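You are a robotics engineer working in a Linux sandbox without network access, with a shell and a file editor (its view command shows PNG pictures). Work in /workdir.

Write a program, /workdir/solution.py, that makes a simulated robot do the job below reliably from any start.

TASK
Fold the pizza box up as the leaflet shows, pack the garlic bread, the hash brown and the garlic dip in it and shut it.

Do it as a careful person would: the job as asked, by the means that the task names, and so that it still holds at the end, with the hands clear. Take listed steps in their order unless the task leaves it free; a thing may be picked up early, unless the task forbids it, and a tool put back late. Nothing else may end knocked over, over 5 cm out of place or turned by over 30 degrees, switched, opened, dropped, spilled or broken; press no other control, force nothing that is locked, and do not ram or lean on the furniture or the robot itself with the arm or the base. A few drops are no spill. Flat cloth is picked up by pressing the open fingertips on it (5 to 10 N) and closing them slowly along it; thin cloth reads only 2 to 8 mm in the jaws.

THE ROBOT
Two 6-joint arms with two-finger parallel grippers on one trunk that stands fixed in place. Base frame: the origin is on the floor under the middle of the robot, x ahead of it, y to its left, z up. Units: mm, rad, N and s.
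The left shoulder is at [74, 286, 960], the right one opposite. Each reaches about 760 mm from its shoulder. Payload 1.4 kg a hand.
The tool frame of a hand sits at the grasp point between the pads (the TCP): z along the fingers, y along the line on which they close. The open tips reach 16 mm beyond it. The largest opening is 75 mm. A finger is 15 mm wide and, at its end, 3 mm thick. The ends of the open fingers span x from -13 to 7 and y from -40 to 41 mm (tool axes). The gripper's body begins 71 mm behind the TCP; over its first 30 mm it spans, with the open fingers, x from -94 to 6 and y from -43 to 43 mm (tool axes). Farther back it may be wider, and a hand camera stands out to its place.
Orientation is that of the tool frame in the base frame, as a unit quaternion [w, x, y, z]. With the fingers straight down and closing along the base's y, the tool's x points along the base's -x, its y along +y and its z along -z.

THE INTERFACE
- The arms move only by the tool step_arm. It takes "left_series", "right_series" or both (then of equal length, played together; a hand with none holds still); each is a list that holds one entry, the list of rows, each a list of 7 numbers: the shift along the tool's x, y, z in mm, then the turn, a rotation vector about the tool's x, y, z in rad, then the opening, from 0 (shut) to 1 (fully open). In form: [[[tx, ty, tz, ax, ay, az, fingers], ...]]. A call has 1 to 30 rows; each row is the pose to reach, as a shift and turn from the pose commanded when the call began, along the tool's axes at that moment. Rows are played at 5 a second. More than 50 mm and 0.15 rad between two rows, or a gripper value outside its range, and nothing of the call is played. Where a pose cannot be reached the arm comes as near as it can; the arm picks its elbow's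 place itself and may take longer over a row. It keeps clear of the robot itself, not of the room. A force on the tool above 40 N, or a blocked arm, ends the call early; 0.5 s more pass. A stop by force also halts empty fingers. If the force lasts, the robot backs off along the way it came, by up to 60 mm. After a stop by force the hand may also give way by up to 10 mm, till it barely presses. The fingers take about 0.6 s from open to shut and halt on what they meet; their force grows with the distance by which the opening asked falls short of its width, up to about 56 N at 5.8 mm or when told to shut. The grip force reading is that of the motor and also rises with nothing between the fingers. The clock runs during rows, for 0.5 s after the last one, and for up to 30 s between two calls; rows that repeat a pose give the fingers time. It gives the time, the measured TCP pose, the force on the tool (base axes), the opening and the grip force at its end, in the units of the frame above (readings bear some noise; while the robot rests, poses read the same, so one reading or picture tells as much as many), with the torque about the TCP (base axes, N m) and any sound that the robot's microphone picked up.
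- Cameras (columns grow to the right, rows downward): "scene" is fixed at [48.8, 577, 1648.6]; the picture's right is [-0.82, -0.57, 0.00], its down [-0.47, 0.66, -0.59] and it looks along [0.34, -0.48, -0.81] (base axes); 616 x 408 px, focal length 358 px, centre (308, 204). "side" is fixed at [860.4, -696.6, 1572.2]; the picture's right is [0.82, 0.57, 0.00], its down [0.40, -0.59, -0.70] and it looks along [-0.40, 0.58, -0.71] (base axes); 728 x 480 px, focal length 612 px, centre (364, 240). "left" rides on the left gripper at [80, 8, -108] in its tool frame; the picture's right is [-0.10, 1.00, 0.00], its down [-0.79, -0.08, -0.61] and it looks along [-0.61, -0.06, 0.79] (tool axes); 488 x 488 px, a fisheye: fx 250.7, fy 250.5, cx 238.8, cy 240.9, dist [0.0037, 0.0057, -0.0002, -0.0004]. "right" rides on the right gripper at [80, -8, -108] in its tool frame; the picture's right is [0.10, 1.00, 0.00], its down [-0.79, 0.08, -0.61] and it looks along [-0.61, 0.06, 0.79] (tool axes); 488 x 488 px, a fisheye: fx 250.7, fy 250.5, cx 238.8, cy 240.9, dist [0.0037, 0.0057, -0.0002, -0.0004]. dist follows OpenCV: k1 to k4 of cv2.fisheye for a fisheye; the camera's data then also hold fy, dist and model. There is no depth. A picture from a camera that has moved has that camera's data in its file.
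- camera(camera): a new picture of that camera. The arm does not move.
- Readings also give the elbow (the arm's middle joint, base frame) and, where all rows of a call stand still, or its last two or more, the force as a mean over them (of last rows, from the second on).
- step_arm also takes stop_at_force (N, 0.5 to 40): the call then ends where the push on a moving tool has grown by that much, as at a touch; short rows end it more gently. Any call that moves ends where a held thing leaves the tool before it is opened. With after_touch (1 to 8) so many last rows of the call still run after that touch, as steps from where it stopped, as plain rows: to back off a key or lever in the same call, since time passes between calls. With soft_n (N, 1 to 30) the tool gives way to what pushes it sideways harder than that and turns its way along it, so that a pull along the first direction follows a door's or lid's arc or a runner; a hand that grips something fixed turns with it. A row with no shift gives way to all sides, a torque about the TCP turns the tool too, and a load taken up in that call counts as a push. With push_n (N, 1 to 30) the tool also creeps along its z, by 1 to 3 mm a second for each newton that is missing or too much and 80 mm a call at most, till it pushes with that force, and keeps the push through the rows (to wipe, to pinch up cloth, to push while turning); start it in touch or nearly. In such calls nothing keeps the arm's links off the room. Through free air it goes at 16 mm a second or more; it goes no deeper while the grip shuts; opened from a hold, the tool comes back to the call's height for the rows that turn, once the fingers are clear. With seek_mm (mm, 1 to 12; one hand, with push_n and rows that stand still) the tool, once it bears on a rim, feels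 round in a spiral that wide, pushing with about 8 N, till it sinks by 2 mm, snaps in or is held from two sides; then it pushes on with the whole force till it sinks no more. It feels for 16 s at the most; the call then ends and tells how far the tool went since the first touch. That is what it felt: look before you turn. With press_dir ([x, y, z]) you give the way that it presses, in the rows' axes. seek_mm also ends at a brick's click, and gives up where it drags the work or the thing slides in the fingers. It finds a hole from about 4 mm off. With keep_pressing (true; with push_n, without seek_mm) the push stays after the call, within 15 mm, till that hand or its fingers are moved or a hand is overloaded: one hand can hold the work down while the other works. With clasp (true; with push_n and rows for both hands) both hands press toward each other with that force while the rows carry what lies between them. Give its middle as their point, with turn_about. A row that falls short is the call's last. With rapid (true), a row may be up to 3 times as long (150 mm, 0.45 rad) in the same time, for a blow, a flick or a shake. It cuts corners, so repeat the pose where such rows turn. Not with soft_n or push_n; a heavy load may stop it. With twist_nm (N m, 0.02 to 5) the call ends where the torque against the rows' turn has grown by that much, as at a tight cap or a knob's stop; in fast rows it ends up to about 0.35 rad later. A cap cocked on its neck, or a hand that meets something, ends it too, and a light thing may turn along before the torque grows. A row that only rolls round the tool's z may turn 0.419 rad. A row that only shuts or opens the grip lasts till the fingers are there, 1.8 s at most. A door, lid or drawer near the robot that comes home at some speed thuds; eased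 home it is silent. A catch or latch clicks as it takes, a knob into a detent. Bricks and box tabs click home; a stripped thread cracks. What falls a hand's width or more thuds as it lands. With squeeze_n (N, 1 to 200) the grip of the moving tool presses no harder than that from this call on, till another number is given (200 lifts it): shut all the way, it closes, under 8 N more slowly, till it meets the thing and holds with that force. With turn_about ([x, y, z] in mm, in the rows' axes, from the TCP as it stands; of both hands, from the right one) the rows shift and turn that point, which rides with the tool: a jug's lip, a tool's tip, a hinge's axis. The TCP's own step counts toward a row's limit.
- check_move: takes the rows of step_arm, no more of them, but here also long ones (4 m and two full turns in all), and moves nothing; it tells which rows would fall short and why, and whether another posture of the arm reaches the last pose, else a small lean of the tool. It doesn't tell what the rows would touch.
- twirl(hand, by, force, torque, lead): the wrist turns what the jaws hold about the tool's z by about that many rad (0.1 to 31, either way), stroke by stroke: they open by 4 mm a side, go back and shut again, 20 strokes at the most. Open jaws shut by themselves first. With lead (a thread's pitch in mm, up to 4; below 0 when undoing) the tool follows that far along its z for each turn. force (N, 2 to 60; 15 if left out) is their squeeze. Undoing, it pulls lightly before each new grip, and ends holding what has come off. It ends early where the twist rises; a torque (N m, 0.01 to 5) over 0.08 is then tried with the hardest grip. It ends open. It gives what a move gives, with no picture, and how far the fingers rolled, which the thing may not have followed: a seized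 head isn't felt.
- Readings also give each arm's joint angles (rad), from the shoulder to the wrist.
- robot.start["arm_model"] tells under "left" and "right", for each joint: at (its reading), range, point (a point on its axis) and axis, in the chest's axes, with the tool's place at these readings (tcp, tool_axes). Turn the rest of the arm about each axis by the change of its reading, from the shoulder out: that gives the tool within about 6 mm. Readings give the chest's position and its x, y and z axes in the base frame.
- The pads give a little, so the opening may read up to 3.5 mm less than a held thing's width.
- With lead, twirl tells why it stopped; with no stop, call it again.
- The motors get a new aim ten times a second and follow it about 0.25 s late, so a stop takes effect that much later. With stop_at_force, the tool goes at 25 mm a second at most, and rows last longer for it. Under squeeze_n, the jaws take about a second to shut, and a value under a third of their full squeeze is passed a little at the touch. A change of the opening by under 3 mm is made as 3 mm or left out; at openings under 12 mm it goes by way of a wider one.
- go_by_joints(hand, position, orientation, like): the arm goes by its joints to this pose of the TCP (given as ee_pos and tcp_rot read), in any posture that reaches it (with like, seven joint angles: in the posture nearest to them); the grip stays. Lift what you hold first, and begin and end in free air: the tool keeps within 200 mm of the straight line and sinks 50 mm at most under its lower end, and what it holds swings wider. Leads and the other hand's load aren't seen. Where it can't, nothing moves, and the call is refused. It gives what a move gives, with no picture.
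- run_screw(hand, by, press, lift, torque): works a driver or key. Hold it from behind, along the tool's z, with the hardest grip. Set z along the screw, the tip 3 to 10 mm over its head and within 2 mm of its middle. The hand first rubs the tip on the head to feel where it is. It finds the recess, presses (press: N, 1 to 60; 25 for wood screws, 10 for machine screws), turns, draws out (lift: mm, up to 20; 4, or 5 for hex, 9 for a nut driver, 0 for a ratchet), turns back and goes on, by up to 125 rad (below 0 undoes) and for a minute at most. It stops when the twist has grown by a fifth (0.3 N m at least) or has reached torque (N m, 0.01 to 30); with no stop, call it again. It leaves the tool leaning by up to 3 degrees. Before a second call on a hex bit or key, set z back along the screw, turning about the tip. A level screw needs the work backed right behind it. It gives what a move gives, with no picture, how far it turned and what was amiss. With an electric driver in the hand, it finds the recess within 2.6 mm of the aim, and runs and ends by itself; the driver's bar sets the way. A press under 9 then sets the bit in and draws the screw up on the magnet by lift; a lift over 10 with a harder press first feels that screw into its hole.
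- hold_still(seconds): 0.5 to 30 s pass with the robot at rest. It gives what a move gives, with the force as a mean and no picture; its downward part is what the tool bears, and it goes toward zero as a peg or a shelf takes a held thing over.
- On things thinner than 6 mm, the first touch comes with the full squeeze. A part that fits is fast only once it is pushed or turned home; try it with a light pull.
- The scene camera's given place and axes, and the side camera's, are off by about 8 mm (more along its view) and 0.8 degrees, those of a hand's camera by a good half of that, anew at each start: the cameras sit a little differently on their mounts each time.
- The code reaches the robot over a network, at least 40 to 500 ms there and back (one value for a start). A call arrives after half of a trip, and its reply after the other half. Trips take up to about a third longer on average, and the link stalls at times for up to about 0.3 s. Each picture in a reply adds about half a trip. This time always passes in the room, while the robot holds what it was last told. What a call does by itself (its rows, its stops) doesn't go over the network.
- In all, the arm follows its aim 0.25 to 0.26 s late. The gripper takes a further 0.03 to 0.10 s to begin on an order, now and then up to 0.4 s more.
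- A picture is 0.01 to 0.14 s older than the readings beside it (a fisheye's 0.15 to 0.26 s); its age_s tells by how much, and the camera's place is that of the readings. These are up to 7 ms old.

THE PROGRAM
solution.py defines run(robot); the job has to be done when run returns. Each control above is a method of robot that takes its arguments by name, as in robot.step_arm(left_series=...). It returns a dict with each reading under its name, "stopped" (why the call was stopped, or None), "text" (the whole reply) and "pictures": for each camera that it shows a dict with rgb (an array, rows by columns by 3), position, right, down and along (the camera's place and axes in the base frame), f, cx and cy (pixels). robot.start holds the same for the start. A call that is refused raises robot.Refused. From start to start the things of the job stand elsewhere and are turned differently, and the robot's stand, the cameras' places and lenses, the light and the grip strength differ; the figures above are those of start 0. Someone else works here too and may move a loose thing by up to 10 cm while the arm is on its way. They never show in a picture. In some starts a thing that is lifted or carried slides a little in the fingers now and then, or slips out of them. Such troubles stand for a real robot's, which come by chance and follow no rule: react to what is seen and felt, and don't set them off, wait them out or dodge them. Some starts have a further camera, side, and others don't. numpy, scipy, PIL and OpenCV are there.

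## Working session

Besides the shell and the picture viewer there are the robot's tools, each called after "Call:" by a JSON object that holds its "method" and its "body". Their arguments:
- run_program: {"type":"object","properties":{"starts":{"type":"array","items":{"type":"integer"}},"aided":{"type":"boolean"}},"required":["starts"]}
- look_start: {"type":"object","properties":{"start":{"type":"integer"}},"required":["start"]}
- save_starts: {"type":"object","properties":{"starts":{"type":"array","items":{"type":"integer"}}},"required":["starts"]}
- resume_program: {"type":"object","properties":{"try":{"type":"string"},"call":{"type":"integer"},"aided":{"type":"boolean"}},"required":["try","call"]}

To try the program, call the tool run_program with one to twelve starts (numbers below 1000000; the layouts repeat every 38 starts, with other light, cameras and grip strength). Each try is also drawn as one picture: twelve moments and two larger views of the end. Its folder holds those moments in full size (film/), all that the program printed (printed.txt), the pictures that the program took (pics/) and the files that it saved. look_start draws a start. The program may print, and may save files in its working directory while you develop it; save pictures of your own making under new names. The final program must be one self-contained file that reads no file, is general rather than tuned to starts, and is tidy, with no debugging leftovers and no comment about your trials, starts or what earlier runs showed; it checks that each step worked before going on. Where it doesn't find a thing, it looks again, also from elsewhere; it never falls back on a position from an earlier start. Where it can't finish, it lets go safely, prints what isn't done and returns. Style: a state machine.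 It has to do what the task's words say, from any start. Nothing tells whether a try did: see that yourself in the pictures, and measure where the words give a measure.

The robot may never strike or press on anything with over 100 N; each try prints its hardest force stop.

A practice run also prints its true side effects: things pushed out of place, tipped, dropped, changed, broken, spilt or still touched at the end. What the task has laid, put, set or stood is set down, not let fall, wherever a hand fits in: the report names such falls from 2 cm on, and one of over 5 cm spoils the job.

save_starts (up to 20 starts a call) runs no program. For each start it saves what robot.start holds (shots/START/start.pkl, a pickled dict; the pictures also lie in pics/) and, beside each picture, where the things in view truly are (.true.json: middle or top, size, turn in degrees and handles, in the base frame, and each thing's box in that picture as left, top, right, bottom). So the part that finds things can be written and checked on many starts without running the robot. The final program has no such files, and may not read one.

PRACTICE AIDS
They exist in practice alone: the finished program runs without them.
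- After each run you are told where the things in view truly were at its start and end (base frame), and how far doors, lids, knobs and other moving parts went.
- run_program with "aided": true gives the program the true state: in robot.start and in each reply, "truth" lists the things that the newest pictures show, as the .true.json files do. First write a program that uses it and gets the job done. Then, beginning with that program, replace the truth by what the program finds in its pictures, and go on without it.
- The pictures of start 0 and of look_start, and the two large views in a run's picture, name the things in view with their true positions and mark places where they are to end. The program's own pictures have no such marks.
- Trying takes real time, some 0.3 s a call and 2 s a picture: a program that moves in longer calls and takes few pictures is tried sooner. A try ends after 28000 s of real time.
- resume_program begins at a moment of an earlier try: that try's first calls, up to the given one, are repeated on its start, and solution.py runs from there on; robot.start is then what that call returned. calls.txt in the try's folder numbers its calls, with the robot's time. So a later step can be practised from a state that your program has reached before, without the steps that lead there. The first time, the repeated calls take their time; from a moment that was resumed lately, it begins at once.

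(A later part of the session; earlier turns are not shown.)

```bash
cd /workdir && cat dev/lg; ls runs | tail -3; cut -c1-200 runs/077_start437/log.txt | sed 's/s-=[0-9]* s+=[0-9]* fe-=[0-9]* fe+=[0-9]*//' | grep -v "^   look\|width garlic\|width hash" | awk '/raise the front wall/{skip=1} /press the tabs/{skip=0} !skip'
```

```text
#!/usr/bin/env python3
# dev/lg run_start [from [to]] : log without plain looks;  run_start like 062_3
import sys,re
r,s=sys.argv[1].split('_'); a=sys.argv[2] if len(sys.argv)>2 else 'survey'; b=sys.argv[3] if len(sys.argv)>3 else 'zzz'
import glob
f=(glob.glob(f'/workdir/runs/{r}_start{s}/log.txt') or glob.glob(f'/workdir/runs/{r}_start{s}_*/log.txt') or glob.glob(f'/workdir/runs/{r}*/log.txt'))[0]
on=a=='-';last=''
for l in open(f):
    if l.startswith('== '+a): on=True
    if l.startswith('== '+b) and on: break
    if not on: continue
    m=re.match(r'   look @\d+ \w+ ok [\d.]+ \d+ \[.*\] ?(.*)$',l)
    if m and (not m.group(1).strip() or m.group(1)==last): continue
    if m: last=m.group(1)
    if 'plan Drag' in l and 'NONE' not in l: continue
    l=l.replace('(the readings are from after the stop); the commanded pose is now the measured one','').replace('the force on the tool passed its limit','force')
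    print(l.rstrip()[:200])
076_start445
076_start449
077_start437
== fold the far back ear #1 @122 t=305
   plan FoldEar -1 150  m10 
   width back ear+ 2.1 [ 0.2  0.  -0.6] off [-0.  -1.3  1.2]  be+=6 box 414 284 -4 0
   width back ear+ 2.2 [-1.3  1.3  8.7] off [-0.7  7.1  1.4]  be+=139 box 419 267 2 0
   ->  be+=80 box 419 268 2 0
== fold the near back ear #1 @131 t=333
   plan FoldEar -1 150  m10 
   width back ear- 2.1 [ 0.   0.3 -0.4] off [ 0.6 -0.1  0.4]  be-=8 be+=80 box 417 267 2 0
   width back ear- 2.2 [0.7 1.8 5.6] off [-0.6  3.5  1.1]  be-=148 be+=80 box 416 268 1 0
   ->  be-=87 be+=80 box 417 267 1 0
== press the tabs home #1 @190 t=483
   plan PressRim 1 8  m10 
   ->  be-=87 be+=80 front=89 top=95 inner=84 box 383 183 -10 0
== raise the back wall #1 @200 t=508
   plan RaiseBack 63 50 25 (25, -150, 12)  m10 
   width floor 8.7 [ 1.  -0.7 -0.5] off [1.6 0.2 0.2]  be-=87 be+=80 front=90 top=95 inner=86 box 383 183 -10 0
   width floor 9.2 [-1.7  2.6  3.9] off [-7.9  9.6  0.8]  be-=88 be+=87 front=90 top=86 inner=95 back=54 lid=4 box 415 111 4 57
   ->  be-=87 be+=82 front=89 top=84 inner=96 back=17 lid=4 box 382 182 -9 0
== press the rim level #1 @209 t=532
   plan PressRim 1 8  m10 
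   ->  be-=87 be+=82 front=89 top=95 inner=84 back=17 lid=4 box 382 182 -9 0
== take the box up #1 @218 t=549
   plan TakeBox  m10 
   width side wall 2.1 [ 0.5  0.1 -0.6] off [ 0.6 -0.2  0.4]  be-=87 be+=82 front=89 top=95 inner=84 back=17 lid=4 box 382 182 -9 0
   ->  be-=87 be+=82 front=89 top=95 inner=84 back=17 lid=4 box 382 182 -9 0
== fold the first wing #1 @222 t=561
   plan FoldWing 157 10 at [ 400.  215. -213.   25.] m10 
   plan Carry 390 0  m10 
   plan FoldWing 157 10  m10 
   width wing- 2.0 [ 0.6  0.4 -0.3] off [-0.5  0.  -0.6]  be-=87 be+=82 front=89 top=95 inner=84 back=17 lid=3 box 401 217 -212 25
   width wing- 2.0 [ 0.9  0.9 -1.6] off [1.5 2.6 1.1]  be-=87 be+=82 front=89 top=95 inner=84 back=17 lid=2 flap=-12 w-=154 box 401 217 -212 24
   ->  be-=87 be+=82 front=89 top=95 inner=84 back=18 lid=3 w-=92 box 400 217 -212 25
== fold the second wing #1 @233 t=600
   plan FoldWing 157 10 at [ 415.  215. -197.   25.] m10 
   plan Carry 330 0  m10 
   plan FoldWing 157 10  m10 
   width wing+ 1.9 [0.5 0.4 0. ] off [-0.3  1.3  0.4]  be-=87 be+=82 front=89 top=95 inner=84 back=17 lid=3 w-=92 box 418 219 -197 24
   width wing+ 2.0 [ 0.7  0.2 -0.3] off [-3.3  0.5  0.7]  be-=87 be+=82 front=89 top=95 inner=84 back=16 lid=3 flap=-6 w-=92 w+=152 box 416 221 -199 24
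   ->  be-=87 be+=82 front=89 top=95 inner=84 back=16 lid=3 w-=92 w+=91 box 416 219 -198 24
== put the box down #1 @244 t=641
   plan PutBox at [365. 145. -15.   0.] m10 
   plan Carry 390 0  m10 
   plan PutBox  m10 
   ->  be-=87 be+=82 front=89 top=95 inner=84 back=16 lid=3 w-=92 w+=91 box 365 145 -15 0
== fold the flap #1 @250 t=658
   plan FoldFlap 50 0 -1 20 0 at [385. 115.  -7.   0.] m10 
   plan Slide 0 1 0 0  m10 
   width front wall 9.1 [-0.7 -0.2 -0.5] off [ 0.4  0.3 -0.5]  be-=87 be+=82 front=90 top=95 inner=86 back=16 lid=3 w-=92 w+=91 box 365 147 -15 0
   plan FoldFlap 50 0 -1 20 0  m10 
   width flap 2.1 [-0.3  1.2  0. ] off [ 0.5 -1.5 -0.4]  be-=87 be+=82 front=89 top=93 inner=86 back=16 lid=4 flap=18 w-=92 w+=91 box 385 115 -7 0
   width flap 2.0 [-0.2  1.   0.8] off [-0.5  0.4 -0.1]  be-=87 be+=82 front=89 top=93 inner=86 back=16 lid=5 flap=131 w-=92 w+=91 box 387 114 -8 1
   ->  be-=87 be+=82 front=89 top=93 inner=86 back=16 lid=4 flap=77 w-=92 w+=91 box 387 115 -7 0
== set the box ready #1 @267 t=705
   plan Align -1 24  m10 
   ->  be-=87 be+=82 front=89 top=93 inner=86 back=16 lid=4 flap=77 w-=92 w+=91 box 387 115 -7 0
== pack the garlic bread #1 @267 t=705
   plan Pack 0 22 0 0 90 (42, 5)  m10 
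   ->  be-=87 be+=82 front=89 top=93 inner=86 back=16 lid=4 flap=77 w-=92 w+=91 box 387 115 -7 0
== pack the hash brown #1 @278 t=731
   plan Pack 0 22 0 0 90 (-42, 47)  m10 
   ->  be-=87 be+=82 front=89 top=93 inner=86 back=16 lid=4 flap=77 w-=92 w+=91 box 387 115 -7 0
== pack the garlic dip #1 @288 t=756
   plan Pack 0 30 0 0 110 (-42, -40)  m10 
   ->  be-=87 be+=82 front=89 top=93 inner=86 back=16 lid=4 flap=77 w-=92 w+=91 box 387 115 -7 0
== shut the lid #1 @298 t=781
   plan Shut -1 24  m10 
   width rim 13.6 [-0.5 -0.5  0.7] off [ 0.3 -1.1  1. ]  be-=87 be+=82 front=89 top=93 inner=86 back=16 lid=4 flap=77 w-=92 w+=91 box 387 116 -7 0
   ->  be-=89 be+=82 front=89 top=93 inner=86 back=88 lid=94 flap=85 w-=92 w+=91 box 387 115 -8 0
END t=832  be-=89 be+=89 front=89 top=93 inner=86 back=88 lid=94 flap=85 w-=92 w+=91 box 387 115 -8 0 [42.6  6.  13. ] [-42.5  43.5  12. ] [-40.8 -40.1  17. ]
```

```bash
cd /workdir && ls && wc -l src/*.py && diff old/src_074/l_lid.py src/l_lid.py
```

```text
dev
old
pics
runs
shots
solution.py
src
start0
view
   113 src/a_geometry.py
   133 src/b_box.py
   236 src/c_vision.py
   159 src/d_arm.py
   141 src/e_belief.py
   111 src/f_robot.py
   129 src/g_space.py
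    97 src/h_survey.py
   174 src/i_hands.py
   390 src/j_steps.py
   378 src/k_tray.py
   303 src/l_lid.py
   179 src/m_job.py
  2543 total
12,13c12,13
<     options = choices(top={88: 0, 84: 2, 80: 4, 72: 8}, u={50: 0, 0: 1}, lean={25: 0, 12: 1},
<                       slide=slides((30, -215, 15), (30, -165, 15), (60, -215, 15), (0, -215, 15), (60, -165, 25)))
---
>     options = choices(top={63: 0, 58: 4}, u={50: 0, 0: 1}, lean={25: 0, 12: 1},
>                       slide=slides((25, -150, 12), (25, -100, 12), (55, -150, 12), (0, -150, 12), (55, -100, 20)))
24c24
<         return {'back': 0.32 * keys[1].folds['back'], 'lid': 7.0, 'back ear-': 83.0, 'back ear+': 83.0}
---
>         return {'back': 0.52 * keys[1].folds['back'], 'lid': 4.0, 'top': 82.0, 'inner': 97.0}        # the rim is skewed
38c38,43
<         self.station = at(400, 215, -213, 20) if end == '-' else at(415, 215, -197, 20)
---
> 
>     @property
>     def station(self):
>         """Tilted so that the lid has the slope which the right hand can meet."""
>         tilt = np.clip(55 - self.angle('back') - self.angle('lid'), 8, 25)
>         return at(400, 215, -213, tilt) if self.sign < 0 else at(415, 215, -197, tilt)
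```

```bash
cd /workdir && cat src/l_lid.py
```

```text
# --------------------------------------------------------------------------
# The lid, the food, and shutting the box
# --------------------------------------------------------------------------

class RaiseBack(Bend):
    """The tray is tipped over onto its back wall while the lid lies on the table, which leaves the lid raised."""

    panel, lying, station, touching, spot = 'floor', 'back', at(370, 185, -15), tuple(PANELS), (0, 150, 0)
    opening, widths, press = 36, ROLLED, 2
    options = choices(top={63: 0, 58: 4}, u={50: 0, 0: 1}, lean={25: 0, 12: 1},
                      slide=slides((25, -150, 12), (25, -100, 12), (55, -150, 12), (0, -150, 12), (55, -100, 20)))

    def done(self):
        return self.angle('back') > 15

    def course(self, place, top, u, lean, slide):
        flat = self.scene(place, {'back': 0.0})
        return (at_tip([u, -103.2, 23], tool_axes([sind(lean), 0, -cosd(lean)], -X)),
                [flat, self.scene(place + at(*slide), {'back': top}), flat])

    def outcome(self, keys):
        return {'back': 0.52 * keys[1].folds['back'], 'lid': 4.0, 'top': 82.0, 'inner': 97.0}        # the rim is skewed


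class FoldWing(Bend):
    """The left hand holds the box with its lid toward the right hand, which turns a wing up from the lid's end."""

    hand, touching = 'right', ('back', 'lid', 'flap', 'wing-', 'wing+')
    opening, leaving, hover, setting = 50, 24, 75, 10
    options = choices(top={157: 0, 153: 4}, slant={10: 0, 20: 2})

    def __init__(self, hands, end):
        super().__init__(hands)
        self.panel, self.sign = 'wing' + end, SIGNS[end]
        self.spot = self.sign * 60, 280, 60

    @property
    def station(self):
        """Tilted so that the lid has the slope which the right hand can meet."""
        tilt = np.clip(55 - self.angle('back') - self.angle('lid'), 8, 25)
        return at(400, 215, -213, tilt) if self.sign < 0 else at(415, 215, -197, tilt)

    def done(self):
        return self.angle(self.panel) > 84

    def run(self):
        if self.hands.grip is None:
            raise Failed('the box is not held')
        super().run()

    def course(self, place, top, slant):
        grip = pinch((self.sign * (WING_U + 27), 331), (-self.sign * sind(slant), -cosd(slant)), -self.sign)
        return grip, [self.scene(place, {self.panel: angle}) for angle in (self.angle(self.panel), top, 0.6 * top)]

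    def outcome(self, keys):
        return {self.panel: 0.586 * keys[1].folds[self.panel], 'lid': self.angle('lid') + 1}


class FoldFlap(Bend):
    """The flap is left a little short of square, so that it will wedge against the front wall."""

    panel, station, touching, spot = 'flap', at(365, 145, -15), FoldWing.touching, (0, 320, 100)
    opening, leaving, setting = 56, 40, 6
    options = choices(slant={50: 0, 70: 0, 90: 0}, u={0: 0, -40: 1}, flip=EITHER_WAY, first={20: 0, 0: 0},
                      lower={0: 0, 8: 2, 16: 5})

    def done(self):
        return self.angle('flap') > 68 or self.angle('back') + self.angle('lid') > 164

    def course(self, place, slant, u, flip, first, lower):
        back = self.angle('back')
        steps = (back, max(first, self.angle('flap'))), (back - lower, 132), (back, KEEPS * 132)
        return (pinch((u, FLAP_V + 16), (cosd(slant), -sind(slant)), flip),
                [self.scene(place, {'back': wall, 'flap': flap}) for wall, flap in steps])

    def outcome(self, keys):
        return {'flap': 78.0, 'back': self.angle('back'), 'lid': self.angle('lid')}


class Shut(Step):
    """The left hand pushes the lid over.  The right holds the rim at a slant, and the flap slides in on its finger."""

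    station, touching, spot = at(365, 145, -15), tuple(PANELS), (0, -40, 50)
    options = choices(flip={-1: 0, 1: 3}, lean={24: 0, 12: 1, 0: 2})
    #          the lid's fold, how far from its crease it is pushed, the fingers' slope
    LOWERING = [(22, 162, 48), (30, 153, 50), (38, 144, 52), (46, 135, 54), (54, 126, 56), (62, 118, 58), (70, 110, 60)]
    SHUT = {'back': 88.0, 'lid': 93.0, 'flap': 86.0, 'back ear-': 89.0, 'back ear+': 89.0}
    SPRUNG = [dict(zip(('back', 'lid', 'flap'), folds))
              for folds in ((52.0, 54.0, 62.0), (70.0, 57.0, 62.0), (88.0, 60.0, 62.0), (88.0, 80.0, 88.0))]

    def done(self):
        return self.angle('back') + self.angle('lid') > 175

    def ajar(self):
        return self.angle('back') + self.angle('lid') > 164

    @staticmethod
    def pusher(box, lean, back, lid, far, slope, force=2.0):
        """The shut fingers on the outside of the lid."""
        panel = box @ panel_pose('lid', {'back': back, 'lid': lid})
        axes = box[:3, :3] @ tool_axes(turn(Y, -lean) @ [0, -cosd(slope), -sind(slope)], -X)
        off, rest = max(0, slope - back - lid + 9), FLAP_V - LID_V - far + 1.5
        tip = apply(panel, [-35, LID_V + far + rest * (1 - cosd(off)), -2.5 - rest * sind(off)])
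        return Stop(at_tip(tip, axes), 0, force * panel[:3, 2])

    @staticmethod
    def guide(box, flip):
        return box @ at_tip([0, -101.3, 41.3], tool_axes([0, sind(30), -cosd(30)], flip * X))

    def course(self):
        back, lid = self.angle('back'), self.angle('lid')
        rising = [(mix(back, 88, k), mix(lid, max(lid, 16), k), 186 - 16 * k, 68 - 20 * k)
                  for k in np.linspace(0, 1, 7)]
        return rising + rising[-1:] + [(90, *stage) for stage in self.LOWERING if stage[0] > lid]

    def moments(self, place, flip, lean):
        box = placed(place)
        moments = [self.moment(self.pusher(box, lean, back, lid, *more).tool, 0, box,
                               self.folds({'back': back, 'lid': lid}))
                   for back, lid, *more in self.course()[::2] + [(90, 90, 106, 60)]]
        if self.ajar():
            return moments[-1:]
        return moments + [self.moment(pose(25 * box[:3, 1]) @ moments[0].tool, 0, box)] + [
            self.moment(backed(self.guide(box, flip), back), 36, box, None, apply(box, RIM), 'right', FRONT_PARTS)
            for back in (0, 60, 100)]

    def lower(self, flip, lean):
        """Brings the lid down till the flap is behind the front wall."""
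        hands, right = self.hands, partial(self.hands.trace, 'right', gripping=False)
        self.approach(backed(self.guide(self.belief.box(), flip), 60), 36, 'right')
        box = self.belief.box()
        guide = self.guide(box, flip)
        right([Stop(guide, pace=20), Stop(guide), Stop(guide, 24, rows=2), Stop(guide, 0)], squeeze_n=14)
        hands.expect_width('right', 10.5, 21, 'rim')
        right([Stop(guide, push=1.5 * box[:3, 1] - 7 * Z, rows=3)])
        stages = self.course() + [(90, lid, 106, 60, 3) for lid in (73, 76, 78, 80, 82, 84, 84, 84)]
        stops = [self.pusher(box, lean, *stage) for stage in stages]
        hands.travel('left', pose(25 * box[:3, 1]) @ stops[0].tool, 0)
        self.begin(self.SHUT)
        hands.trace('left', stops, gripping=False)
        loose = pose(-2 * box[:3, 1]) @ hands.tool('right')
        right([Stop(loose, rows=2), Stop(loose, hands.width('right') + 7, rows=2), Stop(backed(loose, 25), rows=2),
               Stop(backed(loose, 100), 36)])

    def act(self, flip, lean):
        hands, ajar = self.hands, self.ajar()
        hands.park('left')
        if ajar:
            self.approach(raised(self.pusher(self.belief.box(), lean, 90, 90, 106, 60).tool, 70), 0)
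            self.begin(self.SHUT)
        else:
            self.lower(flip, lean)
        stops = [self.pusher(self.belief.box(), lean, 90, lid, 106, 60, force)
                 for lid, force in ((87, 4), (90, 5), (90, 10), (90, 10))]
        hands.trace('left', stops, gripping=False)
        hands.wait(20 if ajar else 6)
        pressing = stops[-1].tool
        hands.trace('left', [Stop(raised(pressing, 25), rows=2), Stop(raised(pressing, 90))], gripping=False)
        hands.park('left')
        self.review(self.belief.place(), 5.0, self.SPRUNG, 'scene' if ajar else 'right')
        if not self.done():
            raise Failed('the lid has not stayed shut')

    def recover(self):
        for hand in HANDS[::-1]:
            self.hands.let_go(hand)
        self.hands.park(*HANDS)
        self.review(self.belief.place(), 6.0, self.SPRUNG if self.after else (), 'scene')


class Align(Shut):
    """Brings the empty box to where it can be shut."""

    ready = False

    def done(self):
        return self.ready

    def act(self, **option):
        self.ready = True


class Pack(Step):
    """Sets a food down at a free slot in the box."""

    hand, attempts = 'right', 6
    SLOTS = list(itertools.product((-42, 42, 0), (47, -40, 5)))
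    DETOURS = [0 * X] + [far * turn(Z, angle) @ X for far in (70, 130) for angle in range(0, 360, 30)]

    def __init__(self, hands, name):
        super().__init__(hands)
        self.name, self.food = name, FOODS[name]

    def done(self):
        return self.name in self.room.packed

    def other_foods(self):
        """Their points, on the table and in the box."""
        foods = {**self.room.foods, **{name: self.belief.box() @ where for name, where in self.room.packed.items()}}
        return np.vstack([TRUNK[:1]] + [food_cloud(FOODS[name], foods[name]) for name in foods if name != self.name])

    def obstacles(self):
        return np.vstack([self.room.fixed[self.room.fixed[:, 2] > BOARD_TOP + 4], self.other_foods()])

    def ways(self):
        """The grips and slots to choose from."""
        food, others = self.food, cKDTree(apply(inverse(self.belief.box()), self.other_foods()))
        free = [slot for slot in dict.fromkeys([food.slot, *self.SLOTS]) if abs(slot[1]) + food.length / 2 < 90 and
                others.query(food_cloud(food, pose([*slot, CARD], turn(Z, 90))))[0].min() > 12]
        if food.length > food.width:
            spins = {whole + off: abs(off) / 2 for off in (0, -14, 14, -27, 27) for whole in (0, 180)}
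            turns = {90: 0, 75: 1, 105: 1, 60: 3}
        else:
            spins, turns = dict.fromkeys(range(0, 360, 20), 0), {90: 0, 70: 0, 110: 0, 50: 0.5, 30: 1}
        return choices(spin=spins, tilt={22: 0, 12: 1, 30: 1, 0: 2, 38: 2, 45: 4}, cant={0: 0, -5: 2, 5: 2, -9: 5, 9: 5},
                       shift={0: 0, -18: 3, -26: 6} if food.length > 90 else {0: 0}, laid=turns,
                       slot=dict(zip(free, (0, 14, 16))))

    def tools(self, box, spin, tilt, cant, shift, laid, slot):
        """The tool where it takes the food and where it sets it down, and the food's pose there."""
        low = 4 + 4 * sind(tilt) + 25 * abs(sind(cant))
        grip = at_tip([shift + (7 - low / 2) * sind(tilt) / cosd(tilt), 0, low],
                      turn(X, cant) @ turn(Y, -tilt) @ tool_axes(-Z, -X))
        goal, spun = box @ pose([*slot, CARD], turn(Z, laid)), pose(axes=turn(Z, spin))
        return self.room.foods[self.name] @ spun @ grip, goal @ grip, goal @ inverse(spun)

    def moments(self, place, **option):
        box = placed(place)
        take, put, _ = self.tools(box, **option)
        return [self.moment(raised(tool, lift), width, box)
                for tool, width in ((take, 70), (put, self.food.width + 12)) for lift in (0, 67)]

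    def run(self):
        if self.name not in self.room.foods:
            locate_foods(self.hands, [self.name])
        if not self.done():
            self.options = self.ways()
            super().run()

    def route(self, take, put):
        """The poses through which the food is carried: over the table and, where there is room, round other food."""
        chain, box, cloud = self.hands.chains['right'], self.belief.box(), self.obstacles()
        held = apply(inverse(take), food_cloud(self.food, self.room.foods[self.name]))[::3]
        below = [(cKDTree(points[:, :2]), weight) for points, weight in
                 ((self.other_foods(), 8), (box_cloud(box, self.belief.folds, ('floor',)), 3))]

        def cost(a, b):
            tools = list(map(chain.sweep(a, b), np.linspace(0, 1, 3 + int(gap(a, b)[0] / 30))))
            if self.hands.margin([self.moment(tool, self.food.width, box) for tool in tools], 0, cloud) <= 0:
                return np.inf
            spots = [apply(tool, held)[:, :2] for tool in tools]
            risks = [30 * (spot[:, 0].mean() < self.room.edge + 25) +
                     sum(weight for tree, weight in below if tree.query(spot)[0].min() < 12) for spot in spots]
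            return np.linalg.norm(np.diff(np.mean(spots, 1), axis=0), axis=1).sum() * (1 + np.mean(risks))

        start, end = raised(take, 56), raised(put, 63)
        outs = [(cost(start, via), via) for via in (pose(shift) @ start for shift in self.DETOURS)]
        ins = [(cost(via, end), via) for via in (pose(-far * box[:3, 1]) @ end for far in (0, 110, 190))]
        (_, out), (_, into) = min(itertools.product(outs, ins),
                                  key=lambda pair: pair[0][0] + pair[1][0] + cost(pair[0][1], pair[1][1]))
        return [start, out, into, end, end]

    def spy(self, expected):
        """Looks whether the food is where it is expected; it is forgotten unless it is seen.

        The hand's camera looks at a slant, so it tells little of how far off the food is.
        """
        view = self.hands.view(self.hands.picture('right'))
        found = sight_food(self.hands, view, self.name, expected[:2, 3], 36)
        if found is None:
            raise Moved(f'the {self.name} is not where it was')
        sight, shift = unit((found - view[1])[:3, 3] * [1, 1, 0]), (found - expected)[:3, 3]
        turned = (heading(found) - heading(expected) + 90) % 180 - 90 if self.food.length > self.food.width else 0
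        if np.linalg.norm(shift) > 18 or abs(turned) > 12:
            raise Moved(f'the {self.name} has moved')
        where = pose(found[:3, 3] - 0.65 * (shift @ sight) * sight, turn(Z, heading(expected) + turned))
        self.room.note_food(self.name, where, self.belief.box())

    def act(self, **option):
        hands, width = self.hands, self.food.width
        hands.travel('right', raised(self.tools(self.belief.box(), **option)[0], 60))
        self.spy(self.room.foods[self.name])
        take, put, _ = self.tools(self.belief.box(), **option)
        hands.trace('right', [Stop(take, pace=20), Stop(take), Stop(take, width + 12), Stop(take, 0)], squeeze_n=5)
        self.holds()
        hands.trace('right', [Stop(tool, pace=24, swing=True) for tool in self.route(take, put)])
        self.holds()
        if not hands.look('right'):
            hands.look('scene')
        _, put, laid = self.tools(self.belief.box(), **option)
        hands.trace('right', [Stop(raised(put, 63)), Stop(raised(put, 2), pace=20), Stop(raised(put, 2)),
                              Stop(raised(put, 2), width + 12, rows=2), Stop(raised(put, 65), pace=25),
                              Stop(raised(put, 65), OPEN, rows=2)])
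        self.spy(laid)

    def holds(self):
        self.hands.expect_width('right', self.food.width - 16, self.food.width + 14, self.name)

    def recover(self):
        self.room.note_food(self.name)
        super().recover()
```

```bash
cd /workdir && cat src/k_tray.py
```

```text
# --------------------------------------------------------------------------
# The tray.  Flat card cannot be pinched off the table, so each side is begun at its front ear.
# --------------------------------------------------------------------------

class LiftEar(Step):
    """One fingertip stands on the side wall, the other takes the ear's free edge, and the hand rolls."""

    options, attempts = choices(flip=EITHER_WAY, lean={0: 0, 12: 6, 22: 9}), 8
    LENGTH, TOP = 162.7 - EAR_V, 42
    INSET = WIDEST - 6 - LENGTH

    def __init__(self, hands, end):
        super().__init__(hands)
        self.side, self.ear, self.sign = 'side' + end, 'front ear' + end, SIGNS[end]
        self.touching, self.spot = (self.ear, self.side, 'back ear' + end), (self.sign * 120, -EAR_V, 0)
        self.station = at(400 if end == '-' else 385, 330)

    def done(self):
        return self.angle(self.ear) > 11 or self.angle(self.side) > 22

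    def stop(self, box, flip, lean, roll, between, lift=0, press=0, inset=INSET, **more):
        """Rolled round the standing fingertip, with `between` mm from pad to pad.  It leans toward the floor."""
        tip = TIP + flip * between / 2 * Y + (0 if lean == 0 else 4 if flip * self.sign > 0 else -10) * X
        axes = turn(-X, roll) @ turn(Y, -self.sign * lean) @ tool_axes(-Z, -flip * X)
        return Stop(box @ at_tip([self.sign * 122.5, inset - EAR_V, CARD + lift], axes, tip),
                    push=-press * Z, tip=tip, **more)

    def moments(self, place, flip, lean):
        box = placed(place)
        return [self.moment(self.stop(box, flip, lean, roll, 72, lift).tool, 70, box, bears=apply(box, self.spot))
                for roll, lift in ((self.TOP + 2, 0), (20, 0), (-4, 0), (0, 60))]

    def act(self, flip, lean):
        hands, hand, span = self.hands, self.hand, self.INSET + self.LENGTH - 1
        self.approach(self.stop(self.belief.box(), flip, lean, 0, OPEN, 60).tool, OPEN)
        self.begin({self.ear: 18.0})
        stop = partial(self.stop, self.belief.box(), flip, lean)
        hands.trace(hand, [stop(-3.5, span + 7, 9), stop(-3.5, span + 7, 5), stop(-3.5, span + 7, 0, 2, rows=2),
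                           stop(-3.5, span, 0, 2, opening=span * JAW, rows=2), stop(-3.5, span, 0, 15, rows=2),
                           stop(-3.5, span, 0, 15, opening=0, rows=3)], squeeze_n=8)
        hands.expect_width(hand, 55, 74, 'ear')
        spans = ((roll, self.INSET * cosd(roll) + math.sqrt(self.LENGTH ** 2 - (self.INSET * sind(roll) + 2) ** 2))
                 for roll in (0, 4, 8, *np.linspace(14, self.TOP, 5), self.TOP))
        hands.trace(hand, [stop(roll, span, 0, 15) for roll, span in spans], squeeze_n=8, gripping=False)
        slipped = hands.width(hand) < 48
        hands.trace(hand, [stop(self.TOP, WIDEST, 3, opening=OPEN, rows=2),
                           stop(0.7 * self.TOP, WIDEST, 12, inset=self.INSET + 5),
                           *[stop(0, WIDEST, 55, inset=self.INSET + 10)] * 2], gripping=False)
        self.belief.expect_folds({self.side: self.angle(self.side) / 3}, 0.5)
        self.review(self.belief.place(), 4.0, [self.before, {self.ear: 48.0}])
        if slipped and self.angle(self.ear) < 36:
            self.belief.expect_folds({self.ear: min(self.angle(self.ear), 7.0)})


def slides(usual, *others):
    """Ways in which the box may slide while a crease is bent, to keep the hand within its reach."""
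    return {usual: 0, **{other: 1 + np.linalg.norm(np.subtract(other, usual)) / 40 for other in others}}


class StartSide(Bend):
    """The raised ear is taken by its two edges, and lifts the side wall with it."""

    opening, leaving, squeeze, widths = 66, 66, 45, (36, 47)
    SLIDING = 26        # a steeper hand would dig in, rather than slide the box ahead of it

    def __init__(self, hands, end):
        super().__init__(hands)
        self.panel, self.ear, self.sign = 'side' + end, 'front ear' + end, SIGNS[end]
        self.touching, self.spot = (self.panel, self.ear, 'back ear' + end), (self.sign * 110, -60, 0)
        self.station = at(400, 330) if end == '-' else at(370, 310)
        slide = slides((-60, 0), (-30, 0), (0, 0)) if end == '-' else slides((10, 0), (40, 0), (70, 0))
        self.options = choices(flip=EITHER_WAY, top={64: 0, 60: 3, 56: 7, 52: 13}, slide=slide)

    def done(self):
        return self.angle(self.panel) > 22

    def course(self, place, flip, top, slide):
        grip = at_tip([self.sign * 126.5, -EAR_V - 33 * cosd(self.angle(self.ear)), 5.5], tool_axes(-Z, flip * Y))
        end = place if self.sign < 0 else place - at(min(40, place[0] - self.room.edge - 55))
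        return grip, [self.scene(place, {}), self.scene(place, {self.panel: self.SLIDING}),
                      self.scene(place + at(*slide), {self.panel: top}), self.scene(end, {self.panel: KEEPS * top})]

    def pressure(self, box):
        """A blank that juts far over the table's edge would tip."""
        return np.interp(self.room.edge - apply(box, [self.sign * SIDE_U, FRONT_V, 0])[0], [30, 80], [5, 2])

    def take(self, entry, first):
        self.hands.trace(self.hand, [Stop(backed(entry, 15)), Stop(entry, rows=2), Stop(entry, 0)],
                         squeeze_n=self.squeeze)

    def leave(self, tool):
        return leave(tool, self.leaving, 20)[:3] + [Stop(raised(backed(tool, 40), 30))] * 2

    def outcome(self, keys):
        return {self.panel: 0.54 * keys[-2].folds[self.panel]}

    def recover(self):
        missed = self.hands.width(self.hand) < self.widths[0]
        super().recover()
        if missed:
            self.belief.expect_folds({self.ear: min(self.angle(self.ear), 8.0)})


class FoldSide(Bend):
    """The slanting side wall is pinched by its faces.  The far one must stand by itself; the near one is held later."""

    opening, leaving, hover, lift = 56, 56, 55, 4

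    def __init__(self, hands, end):
        super().__init__(hands)
        self.panel, self.sign = 'side' + end, SIGNS[end]
        self.ears = 'front ear' + end, 'back ear' + end
        self.touching = self.panel, *self.ears, 'front ear-', 'front ear+', 'side-', 'side+'
        self.spot = self.sign * 80, -40, 0
        ahead = {32: 0, 36: 1, 40: 2, 44: 4, 48: 7}
        if end == '+':
            self.station, self.setting, self.enough = at(335, 300), 12, 83
            self.options = choices(flip=EITHER_WAY, ahead=ahead, top={153: 0, 150: 4},
                                   slide=slides((80, 30), (110, 30), (50, 30), (50, 0)))
        else:
            self.station, self.setting, self.enough = at(415, 300), 6, 72
            self.options = choices(flip=EITHER_WAY, ahead=ahead, top={136: 0, 132: 3},
                                   slide=slides((-55, 0), (-85, 0), (-25, 0)))

    def done(self):
        return self.angle(self.panel) > self.enough

    def course(self, place, flip, ahead, top, slide):
        now, far = self.angle(self.panel), place + at(*slide)
        end = far - at(0, slide[1]) if self.sign > 0 else place + at(-25, -45, -4)
        return (pinch((self.sign * (SIDE_U + 35), -70), (-self.sign, 0), flip),
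                [self.scene(place, {self.panel: min(now + ahead, max(now, 80))}), self.scene(far, {self.panel: top}),
                 self.scene(end, {self.panel: 100 if self.sign > 0 else 80})])

    def entry(self, place, grip, first):
        """The hand stands steeper than the wall, with its outer fingertip just over the table."""
        steep, now = first.folds[self.panel], self.angle(self.panel)
        if now > 55:
            return super().entry(place, grip, first)
        tool = backed(self.tool(first, grip), -35)
        outward = tool[:3, 1] * np.sign(self.sign * tool[:3, 1] @ placed(place)[:3, 0])
        far = WALL * sind(steep - now) + CARD / 2 + 6
        height = max(10, ((far + 2) * cosd(steep) + 2) / sind(steep))
        return pose(outward * (far - finger_offset(self.opening))) @ backed(tool, height)

    def take(self, entry, first):
        trace = partial(self.hands.trace, self.hand, gripping=False)
        trace([Stop(backed(entry, 15)), Stop(entry, rows=2), Stop(entry, 30, rows=2), Stop(entry, 0)], squeeze_n=14)
        trace([Stop(first, rows=3), Stop(first, rows=2)], squeeze_n=25)
        trace([Stop(first, rows=3)], squeeze_n=200)

    def outcome(self, keys):
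        top = keys[1].folds[self.panel]
        ears = {ear: -21.0 if top > 140 else min(self.angle(ear), 8.0) for ear in self.ears}
        return {self.panel: 0.585 * top, **ears}


class FoldEar(Bend):
    """An ear of an upright side is pinched from above and turned in, while the side is pressed on the table."""

    press, setting = 8, 8
    options = choices(flip=EITHER_WAY, top={150: 0, 144: 4})

    def __init__(self, hands, name):
        super().__init__(hands)
        self.panel, self.side, self.sign = name, 'side' + name[-1], SIGNS[name[-1]]
        self.way = -1 if name.startswith('front') else 1
        self.touching, self.spot = (name, self.side), (self.sign * 70, self.way * 90, 0)
        self.station = at(390, 255, -4)

    def done(self):
        return self.angle(self.panel) > 77

    def bearing(self, box):
        return apply(box, [self.sign * SIDE_U, -self.way * 10, 0])

    def course(self, place, flip, top):
        side = np.clip(self.angle(self.side), 84, 92)
        steps = (side, max(self.angle(self.panel), 8)), (88, top), (side, KEEPS * top)
        return (pinch((self.sign * 128, self.way * (EAR_V + 45)), (-self.sign, 0), flip),
                [self.scene(place, {self.side: wall, self.panel: ear}) for wall, ear in steps])

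    def outcome(self, keys):
        return {self.panel: 0.578 * keys[1].folds[self.panel]}


class RaiseFront(Bend):
    """The left hand lifts the blank by its near side, so that the right can pinch the front wall's faces."""

    hand, panel, station, touching, spot = 'right', 'front', at(385, 245, -8), FRONT_PARTS, (0, -130, 0)
    opening, hover, press, setting = 66, 80, 2, 2.5
    options = choices(flip=EITHER_WAY, wall_flip=EITHER_WAY, u={-45: 0, -65: 2})
    WALL_GRIP = 45, 22

    def done(self):
        return self.angle('front') > 32 or self.angle('top') > 35

    @staticmethod
    def lifted(place, degrees):
        return place_of(placed(place) @ about([WING_EDGE_U, 0, 0], turn(Y, degrees)))

    def course(self, place, flip, wall_flip, u):
        steps = (self.lifted(place, 17), 18), (place, 42), (place, 84), (place, KEEPS * 84)
        return pinch((u, FRONT_V - 38), (0, 1), flip), [self.scene(where, {'front': angle}) for where, angle in steps]

    def entry(self, place, grip, first):
        return pose(-12 * self.box(first)[:3, 2]) @ self.tool(first, grip)

    def leave(self, tool):
        return leave(tool, self.leaving, 90)

    def moments(self, place, **option):
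        grip = wall_grip(84, *self.WALL_GRIP, option['wall_flip'])
        return super().moments(place, **option) + [
            self.moment(backed(box @ grip, back), 36, box, hand='left', touching=('side-',))
            for box in (placed(place), placed(self.lifted(place, 17))) for back in (0, 60)]

    def grasp(self, **option):
        hands = self.hands
        hands.park('right')
        wall = take_wall(self, *self.WALL_GRIP, option['wall_flip'])
        for near in (False, True):
            place = self.belief.place()
            grip, keys = self.course(place, **option)
            entry, tool = self.entry(place, grip, keys[0]), self.tool(keys[0], grip)
            if not near:
                hands.travel('right', raised(backed(entry, self.hover), 40), self.opening)
                hands.look('right')
        hands.trace('left', [Stop(placed(self.lifted(place, degrees)) @ wall) for degrees in (3, 6, 9, 12, 15, 17, 17)])
        hands.trace('right', [Stop(backed(entry, self.hover)), Stop(backed(entry, 6), pace=20), Stop(backed(entry, 6))])
        hands.trace('right', [Stop(blend(entry, tool, 0.5), 45), Stop(tool, 22), Stop(tool, 12), Stop(tool, 0)],
                    squeeze_n=200)
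        if not ONE_CARD[0] < hands.width('right') < ONE_CARD[1]:
            hands.let_go('right')
            hands.trace('left', [Stop(placed(place) @ wall, rows=5)])
            raise Failed('the right hand has missed the front wall')
        held = self.box(keys[0]) @ wall
        hands.trace('left', leave(held)[1:3] + [Stop(pose([0, 80, 40]) @ backed(held, 60))])
        return grip, keys

    def outcome(self, keys):
        return {'front': 42.0}


class CreaseRim(Bend):
    """Bends the first crease of the narrow wall top; the fingertips end just short of it."""

    hand, panel, station, touching, spot = 'right', 'top', at(385, 245, -8), FRONT_PARTS, (0, -130, 0)
    opening, leaving, hover, press = 30, 30, 62, 2
    DEPTH, TOP = 0.5, 100
    options = choices(flip=EITHER_WAY, u={-45: 0, -65: 2},
                      slide=slides((-25, -65, -6), (0, -65, -6), (-25, -100, -6), (0, -100, -14), (0, -30, -6)))

    def done(self):
        return self.angle('top') > 38

    def course(self, place, flip, u, slide):
        front, far = self.angle('front'), place + at(*slide)
        return (pinch((u, TOP_V + self.DEPTH), (0, 1), flip),
                [self.scene(place, {}), self.scene(mix(place, far, 0.75), {'front': 14, 'top': 72}),
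                 self.scene(far, {'front': 14, 'top': self.TOP}),
                 self.scene(far, {'front': (front + 14) / 2, 'top': 55})])

    def outcome(self, keys):
        return {'front': 22.0, 'top': 53.0, 'inner': self.angle('inner')}


class RollFront(Step):
    """The left hand holds the near side upright.  One finger of the right raises the front wall and rolls the
    inner wall over the ears; then the jaws squeeze all three, and stroke the tabs down into their slots."""

    hand, station, touching, spot = 'right', at(362, 185, -14), FRONT_PARTS, (0, -100, 0)
    options = choices(flip={-1: 0, 1: 3}, wall_flip={-1: 0, 1: 3}, v={55: 0, 72: 1})
    #        the hand's lean, the inner wall's fold, how far down it the finger is, the opening, the force
    ROLLING = [(40, 0, 33, 53, 4), (34, 8, 33, 48, 8), (28, 17, 33, 44, 11), (22, 27, 33, 39, 11),
               (16, 37, 33, 35, 10), (10, 47, 33, 30, 9), (5, 57, 33, 25, 8), (0, 65, 33, 20, 7), (0, 65, 33, 20, 7)]
    TRAY = {'front': 89.5, 'top': 81.0, 'inner': 99.0,
            'side-': 89.5, 'side+': 89.5, 'front ear-': 90.0, 'front ear+': 90.0}

    def done(self):
        return self.angle('front') > 82 and self.angle('inner') > 75

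    @staticmethod
    def finger(box, flip, front, top, lean, inner, along, opening, force):
        """The upper fingertip on the outside of the inner wall."""
        wall = box @ panel_pose('inner', {'front': front, 'top': top, 'inner': inner})
        axes = box[:3, :3] @ tool_axes([0, sind(lean), -cosd(lean)], flip * X)
        tip = TIP - flip * finger_offset(opening) * Y
        return Stop(at_tip(apply(wall, [-15, INNER_V - along, 0]), axes, tip), opening, force * wall[:3, 2], tip)

    def stops(self, box, flip):
        finger = partial(self.finger, box, flip)
        front, top, inner = (self.angle(name) for name in ('front', 'top', 'inner'))
        rolling = [finger(90, 90, lean, max(fold, min(inner, 15)), *more) for lean, fold, *more in self.ROLLING]
        if inner < 30:
            rising = [finger(mix(front, 90, k), mix(top, 88, k * k), 50 - 10 * k, inner, 28 + 5 * k, 58 - 5 * k, 4 * k)
                      for k in np.linspace(0, 1, 9)]
        else:        # the inner wall has been bent before, so the lower finger raises the front wall
            rising = [Stop(pose(k * box[:3, :3] @ [0, -42, 14]) @ rolling[0].tool, 58) for k in np.linspace(1, 0, 6)]
        return rising, rolling, finger(90, 90, 0, 90, 31, 9.4, 0).tool

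    def moments(self, place, flip, wall_flip, v):
        box, bears = placed(place), apply(placed(place), [-SIDE_U, v, 0])
        rising, rolling, shut = self.stops(box, flip)
        tools = backed(rising[0].tool, 40), rising[0].tool, rising[-1].tool, rolling[-1].tool, raised(shut, 60)
        holds = [backed(box @ wall_grip(angle, v, 24, wall_flip), back) for angle, back in ((84, 0), (84, 60), (91, 0))]
        return ([self.moment(tool, 40, box) for tool in tools] + [self.moment(shut, 10, box)] +
                [self.moment(tool, 30, box, None, bears, 'left', ('side-',)) for tool in holds])

    def flatten(self, shut):
        """Squeezes till the tabs have scraped over the floor, each time lower down for a longer lever."""
        hands = self.hands
        for k in range(12):
            tool = raised(shut, -min(3 * k, 9))
            hands.trace('right', [Stop(tool, min(hands.width('right') + 5, 22), rows=2), Stop(tool, 0, rows=6)],
                        gripping=False, squeeze_n=200)
            if hands.width('right') < 9.8:
                return tool
        raise Failed('the inner wall does not go down')

    def act(self, flip, wall_flip, v):
        hands = self.hands
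        hands.park('right')
        take_wall(self, v, 24, wall_flip)
        holding = self.belief.box() @ wall_grip(91, v, 24, wall_flip)
        hands.trace('left', [Stop(holding, rows=3), Stop(holding, push=-8 * Z, rows=3)])
        self.begin(self.TRAY)
        self.belief.expect_folds({'side-': 91.0}, 2.0)
        self.approach(backed(self.stops(self.belief.box(), flip)[0][0].tool, 40), 58)
        rising, rolling, shut = self.stops(self.belief.box(), flip)
        trace, clicks = partial(hands.trace, 'right', gripping=False), hands.clicks
        trace([Stop(rising[0].tool, pace=25), *rising[1:], rolling[0]], squeeze_n=200)
        trace(rolling[1:])
        for squeeze in (9, 13, 13, 16):
            tool = self.flatten(shut)
            trace([Stop(tool, rows=2), Stop(raised(shut, -10), push=-1.6 * squeeze * Z, pace=4)], squeeze_n=squeeze)
            if hands.clicks > clicks:
                break
        hands.expect_width('right', *ROLLED, 'rolled front wall')
        eased = raised(hands.tool('right'), 1)
        trace([Stop(eased, rows=2), Stop(eased), Stop(eased, 24, rows=3),
               Stop(raised(shut, 25)), Stop(raised(shut, 60))])
        hands.trace('left', leave(holding, distance=70))
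        self.review(self.belief.place(), 1.5, [{'front': 51.0, 'top': 53.0, 'inner': 60.0}])


class PressRim(Step):
    """Presses the rim level with the open fingertips, which sinks the tabs home."""

    station, touching, spot = at(370, 185, -15), FRONT_PARTS, (0, -100, 0)
    options = choices(flip=EITHER_WAY, tilt={8: 0, 3: 2})

    def done(self):
        return self.angle('top') > 86

    @staticmethod
    def tool(box, flip, tilt):
        return box @ at_tip(RIM + Y, tool_axes([0, -sind(tilt), -cosd(tilt)], flip * Y), TIP - 4 * X)

    def moments(self, place, **option):
        box = placed(place)
        tool = self.tool(box, **option)
        return [self.moment(raised(tool, lift), OPEN, box, bears=apply(box, RIM)) for lift in (0, 60)]

    def act(self, **option):
        self.approach(raised(self.tool(self.belief.box(), **option), 60), OPEN)
        self.begin({'top': 92.0, 'inner': 88.0})
        tool = self.tool(self.belief.box(), **option)
        self.hands.trace('left', [Stop(raised(tool, 6), pace=20), Stop(tool, push=-5 * Z, rows=2)])
        for push in (26, 33, 40, 47, 54):
            self.hands.trace('left', [Stop(tool, push=-push * Z, rows=4)])
            if self.hands.load('left')[2] > 23:
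                break
        self.hands.wait(3)
        self.hands.trace('left', [Stop(tool, rows=2), Stop(raised(tool, 60)), Stop(raised(tool, 60))])
        self.review(self.belief.place(), 1.5)
```

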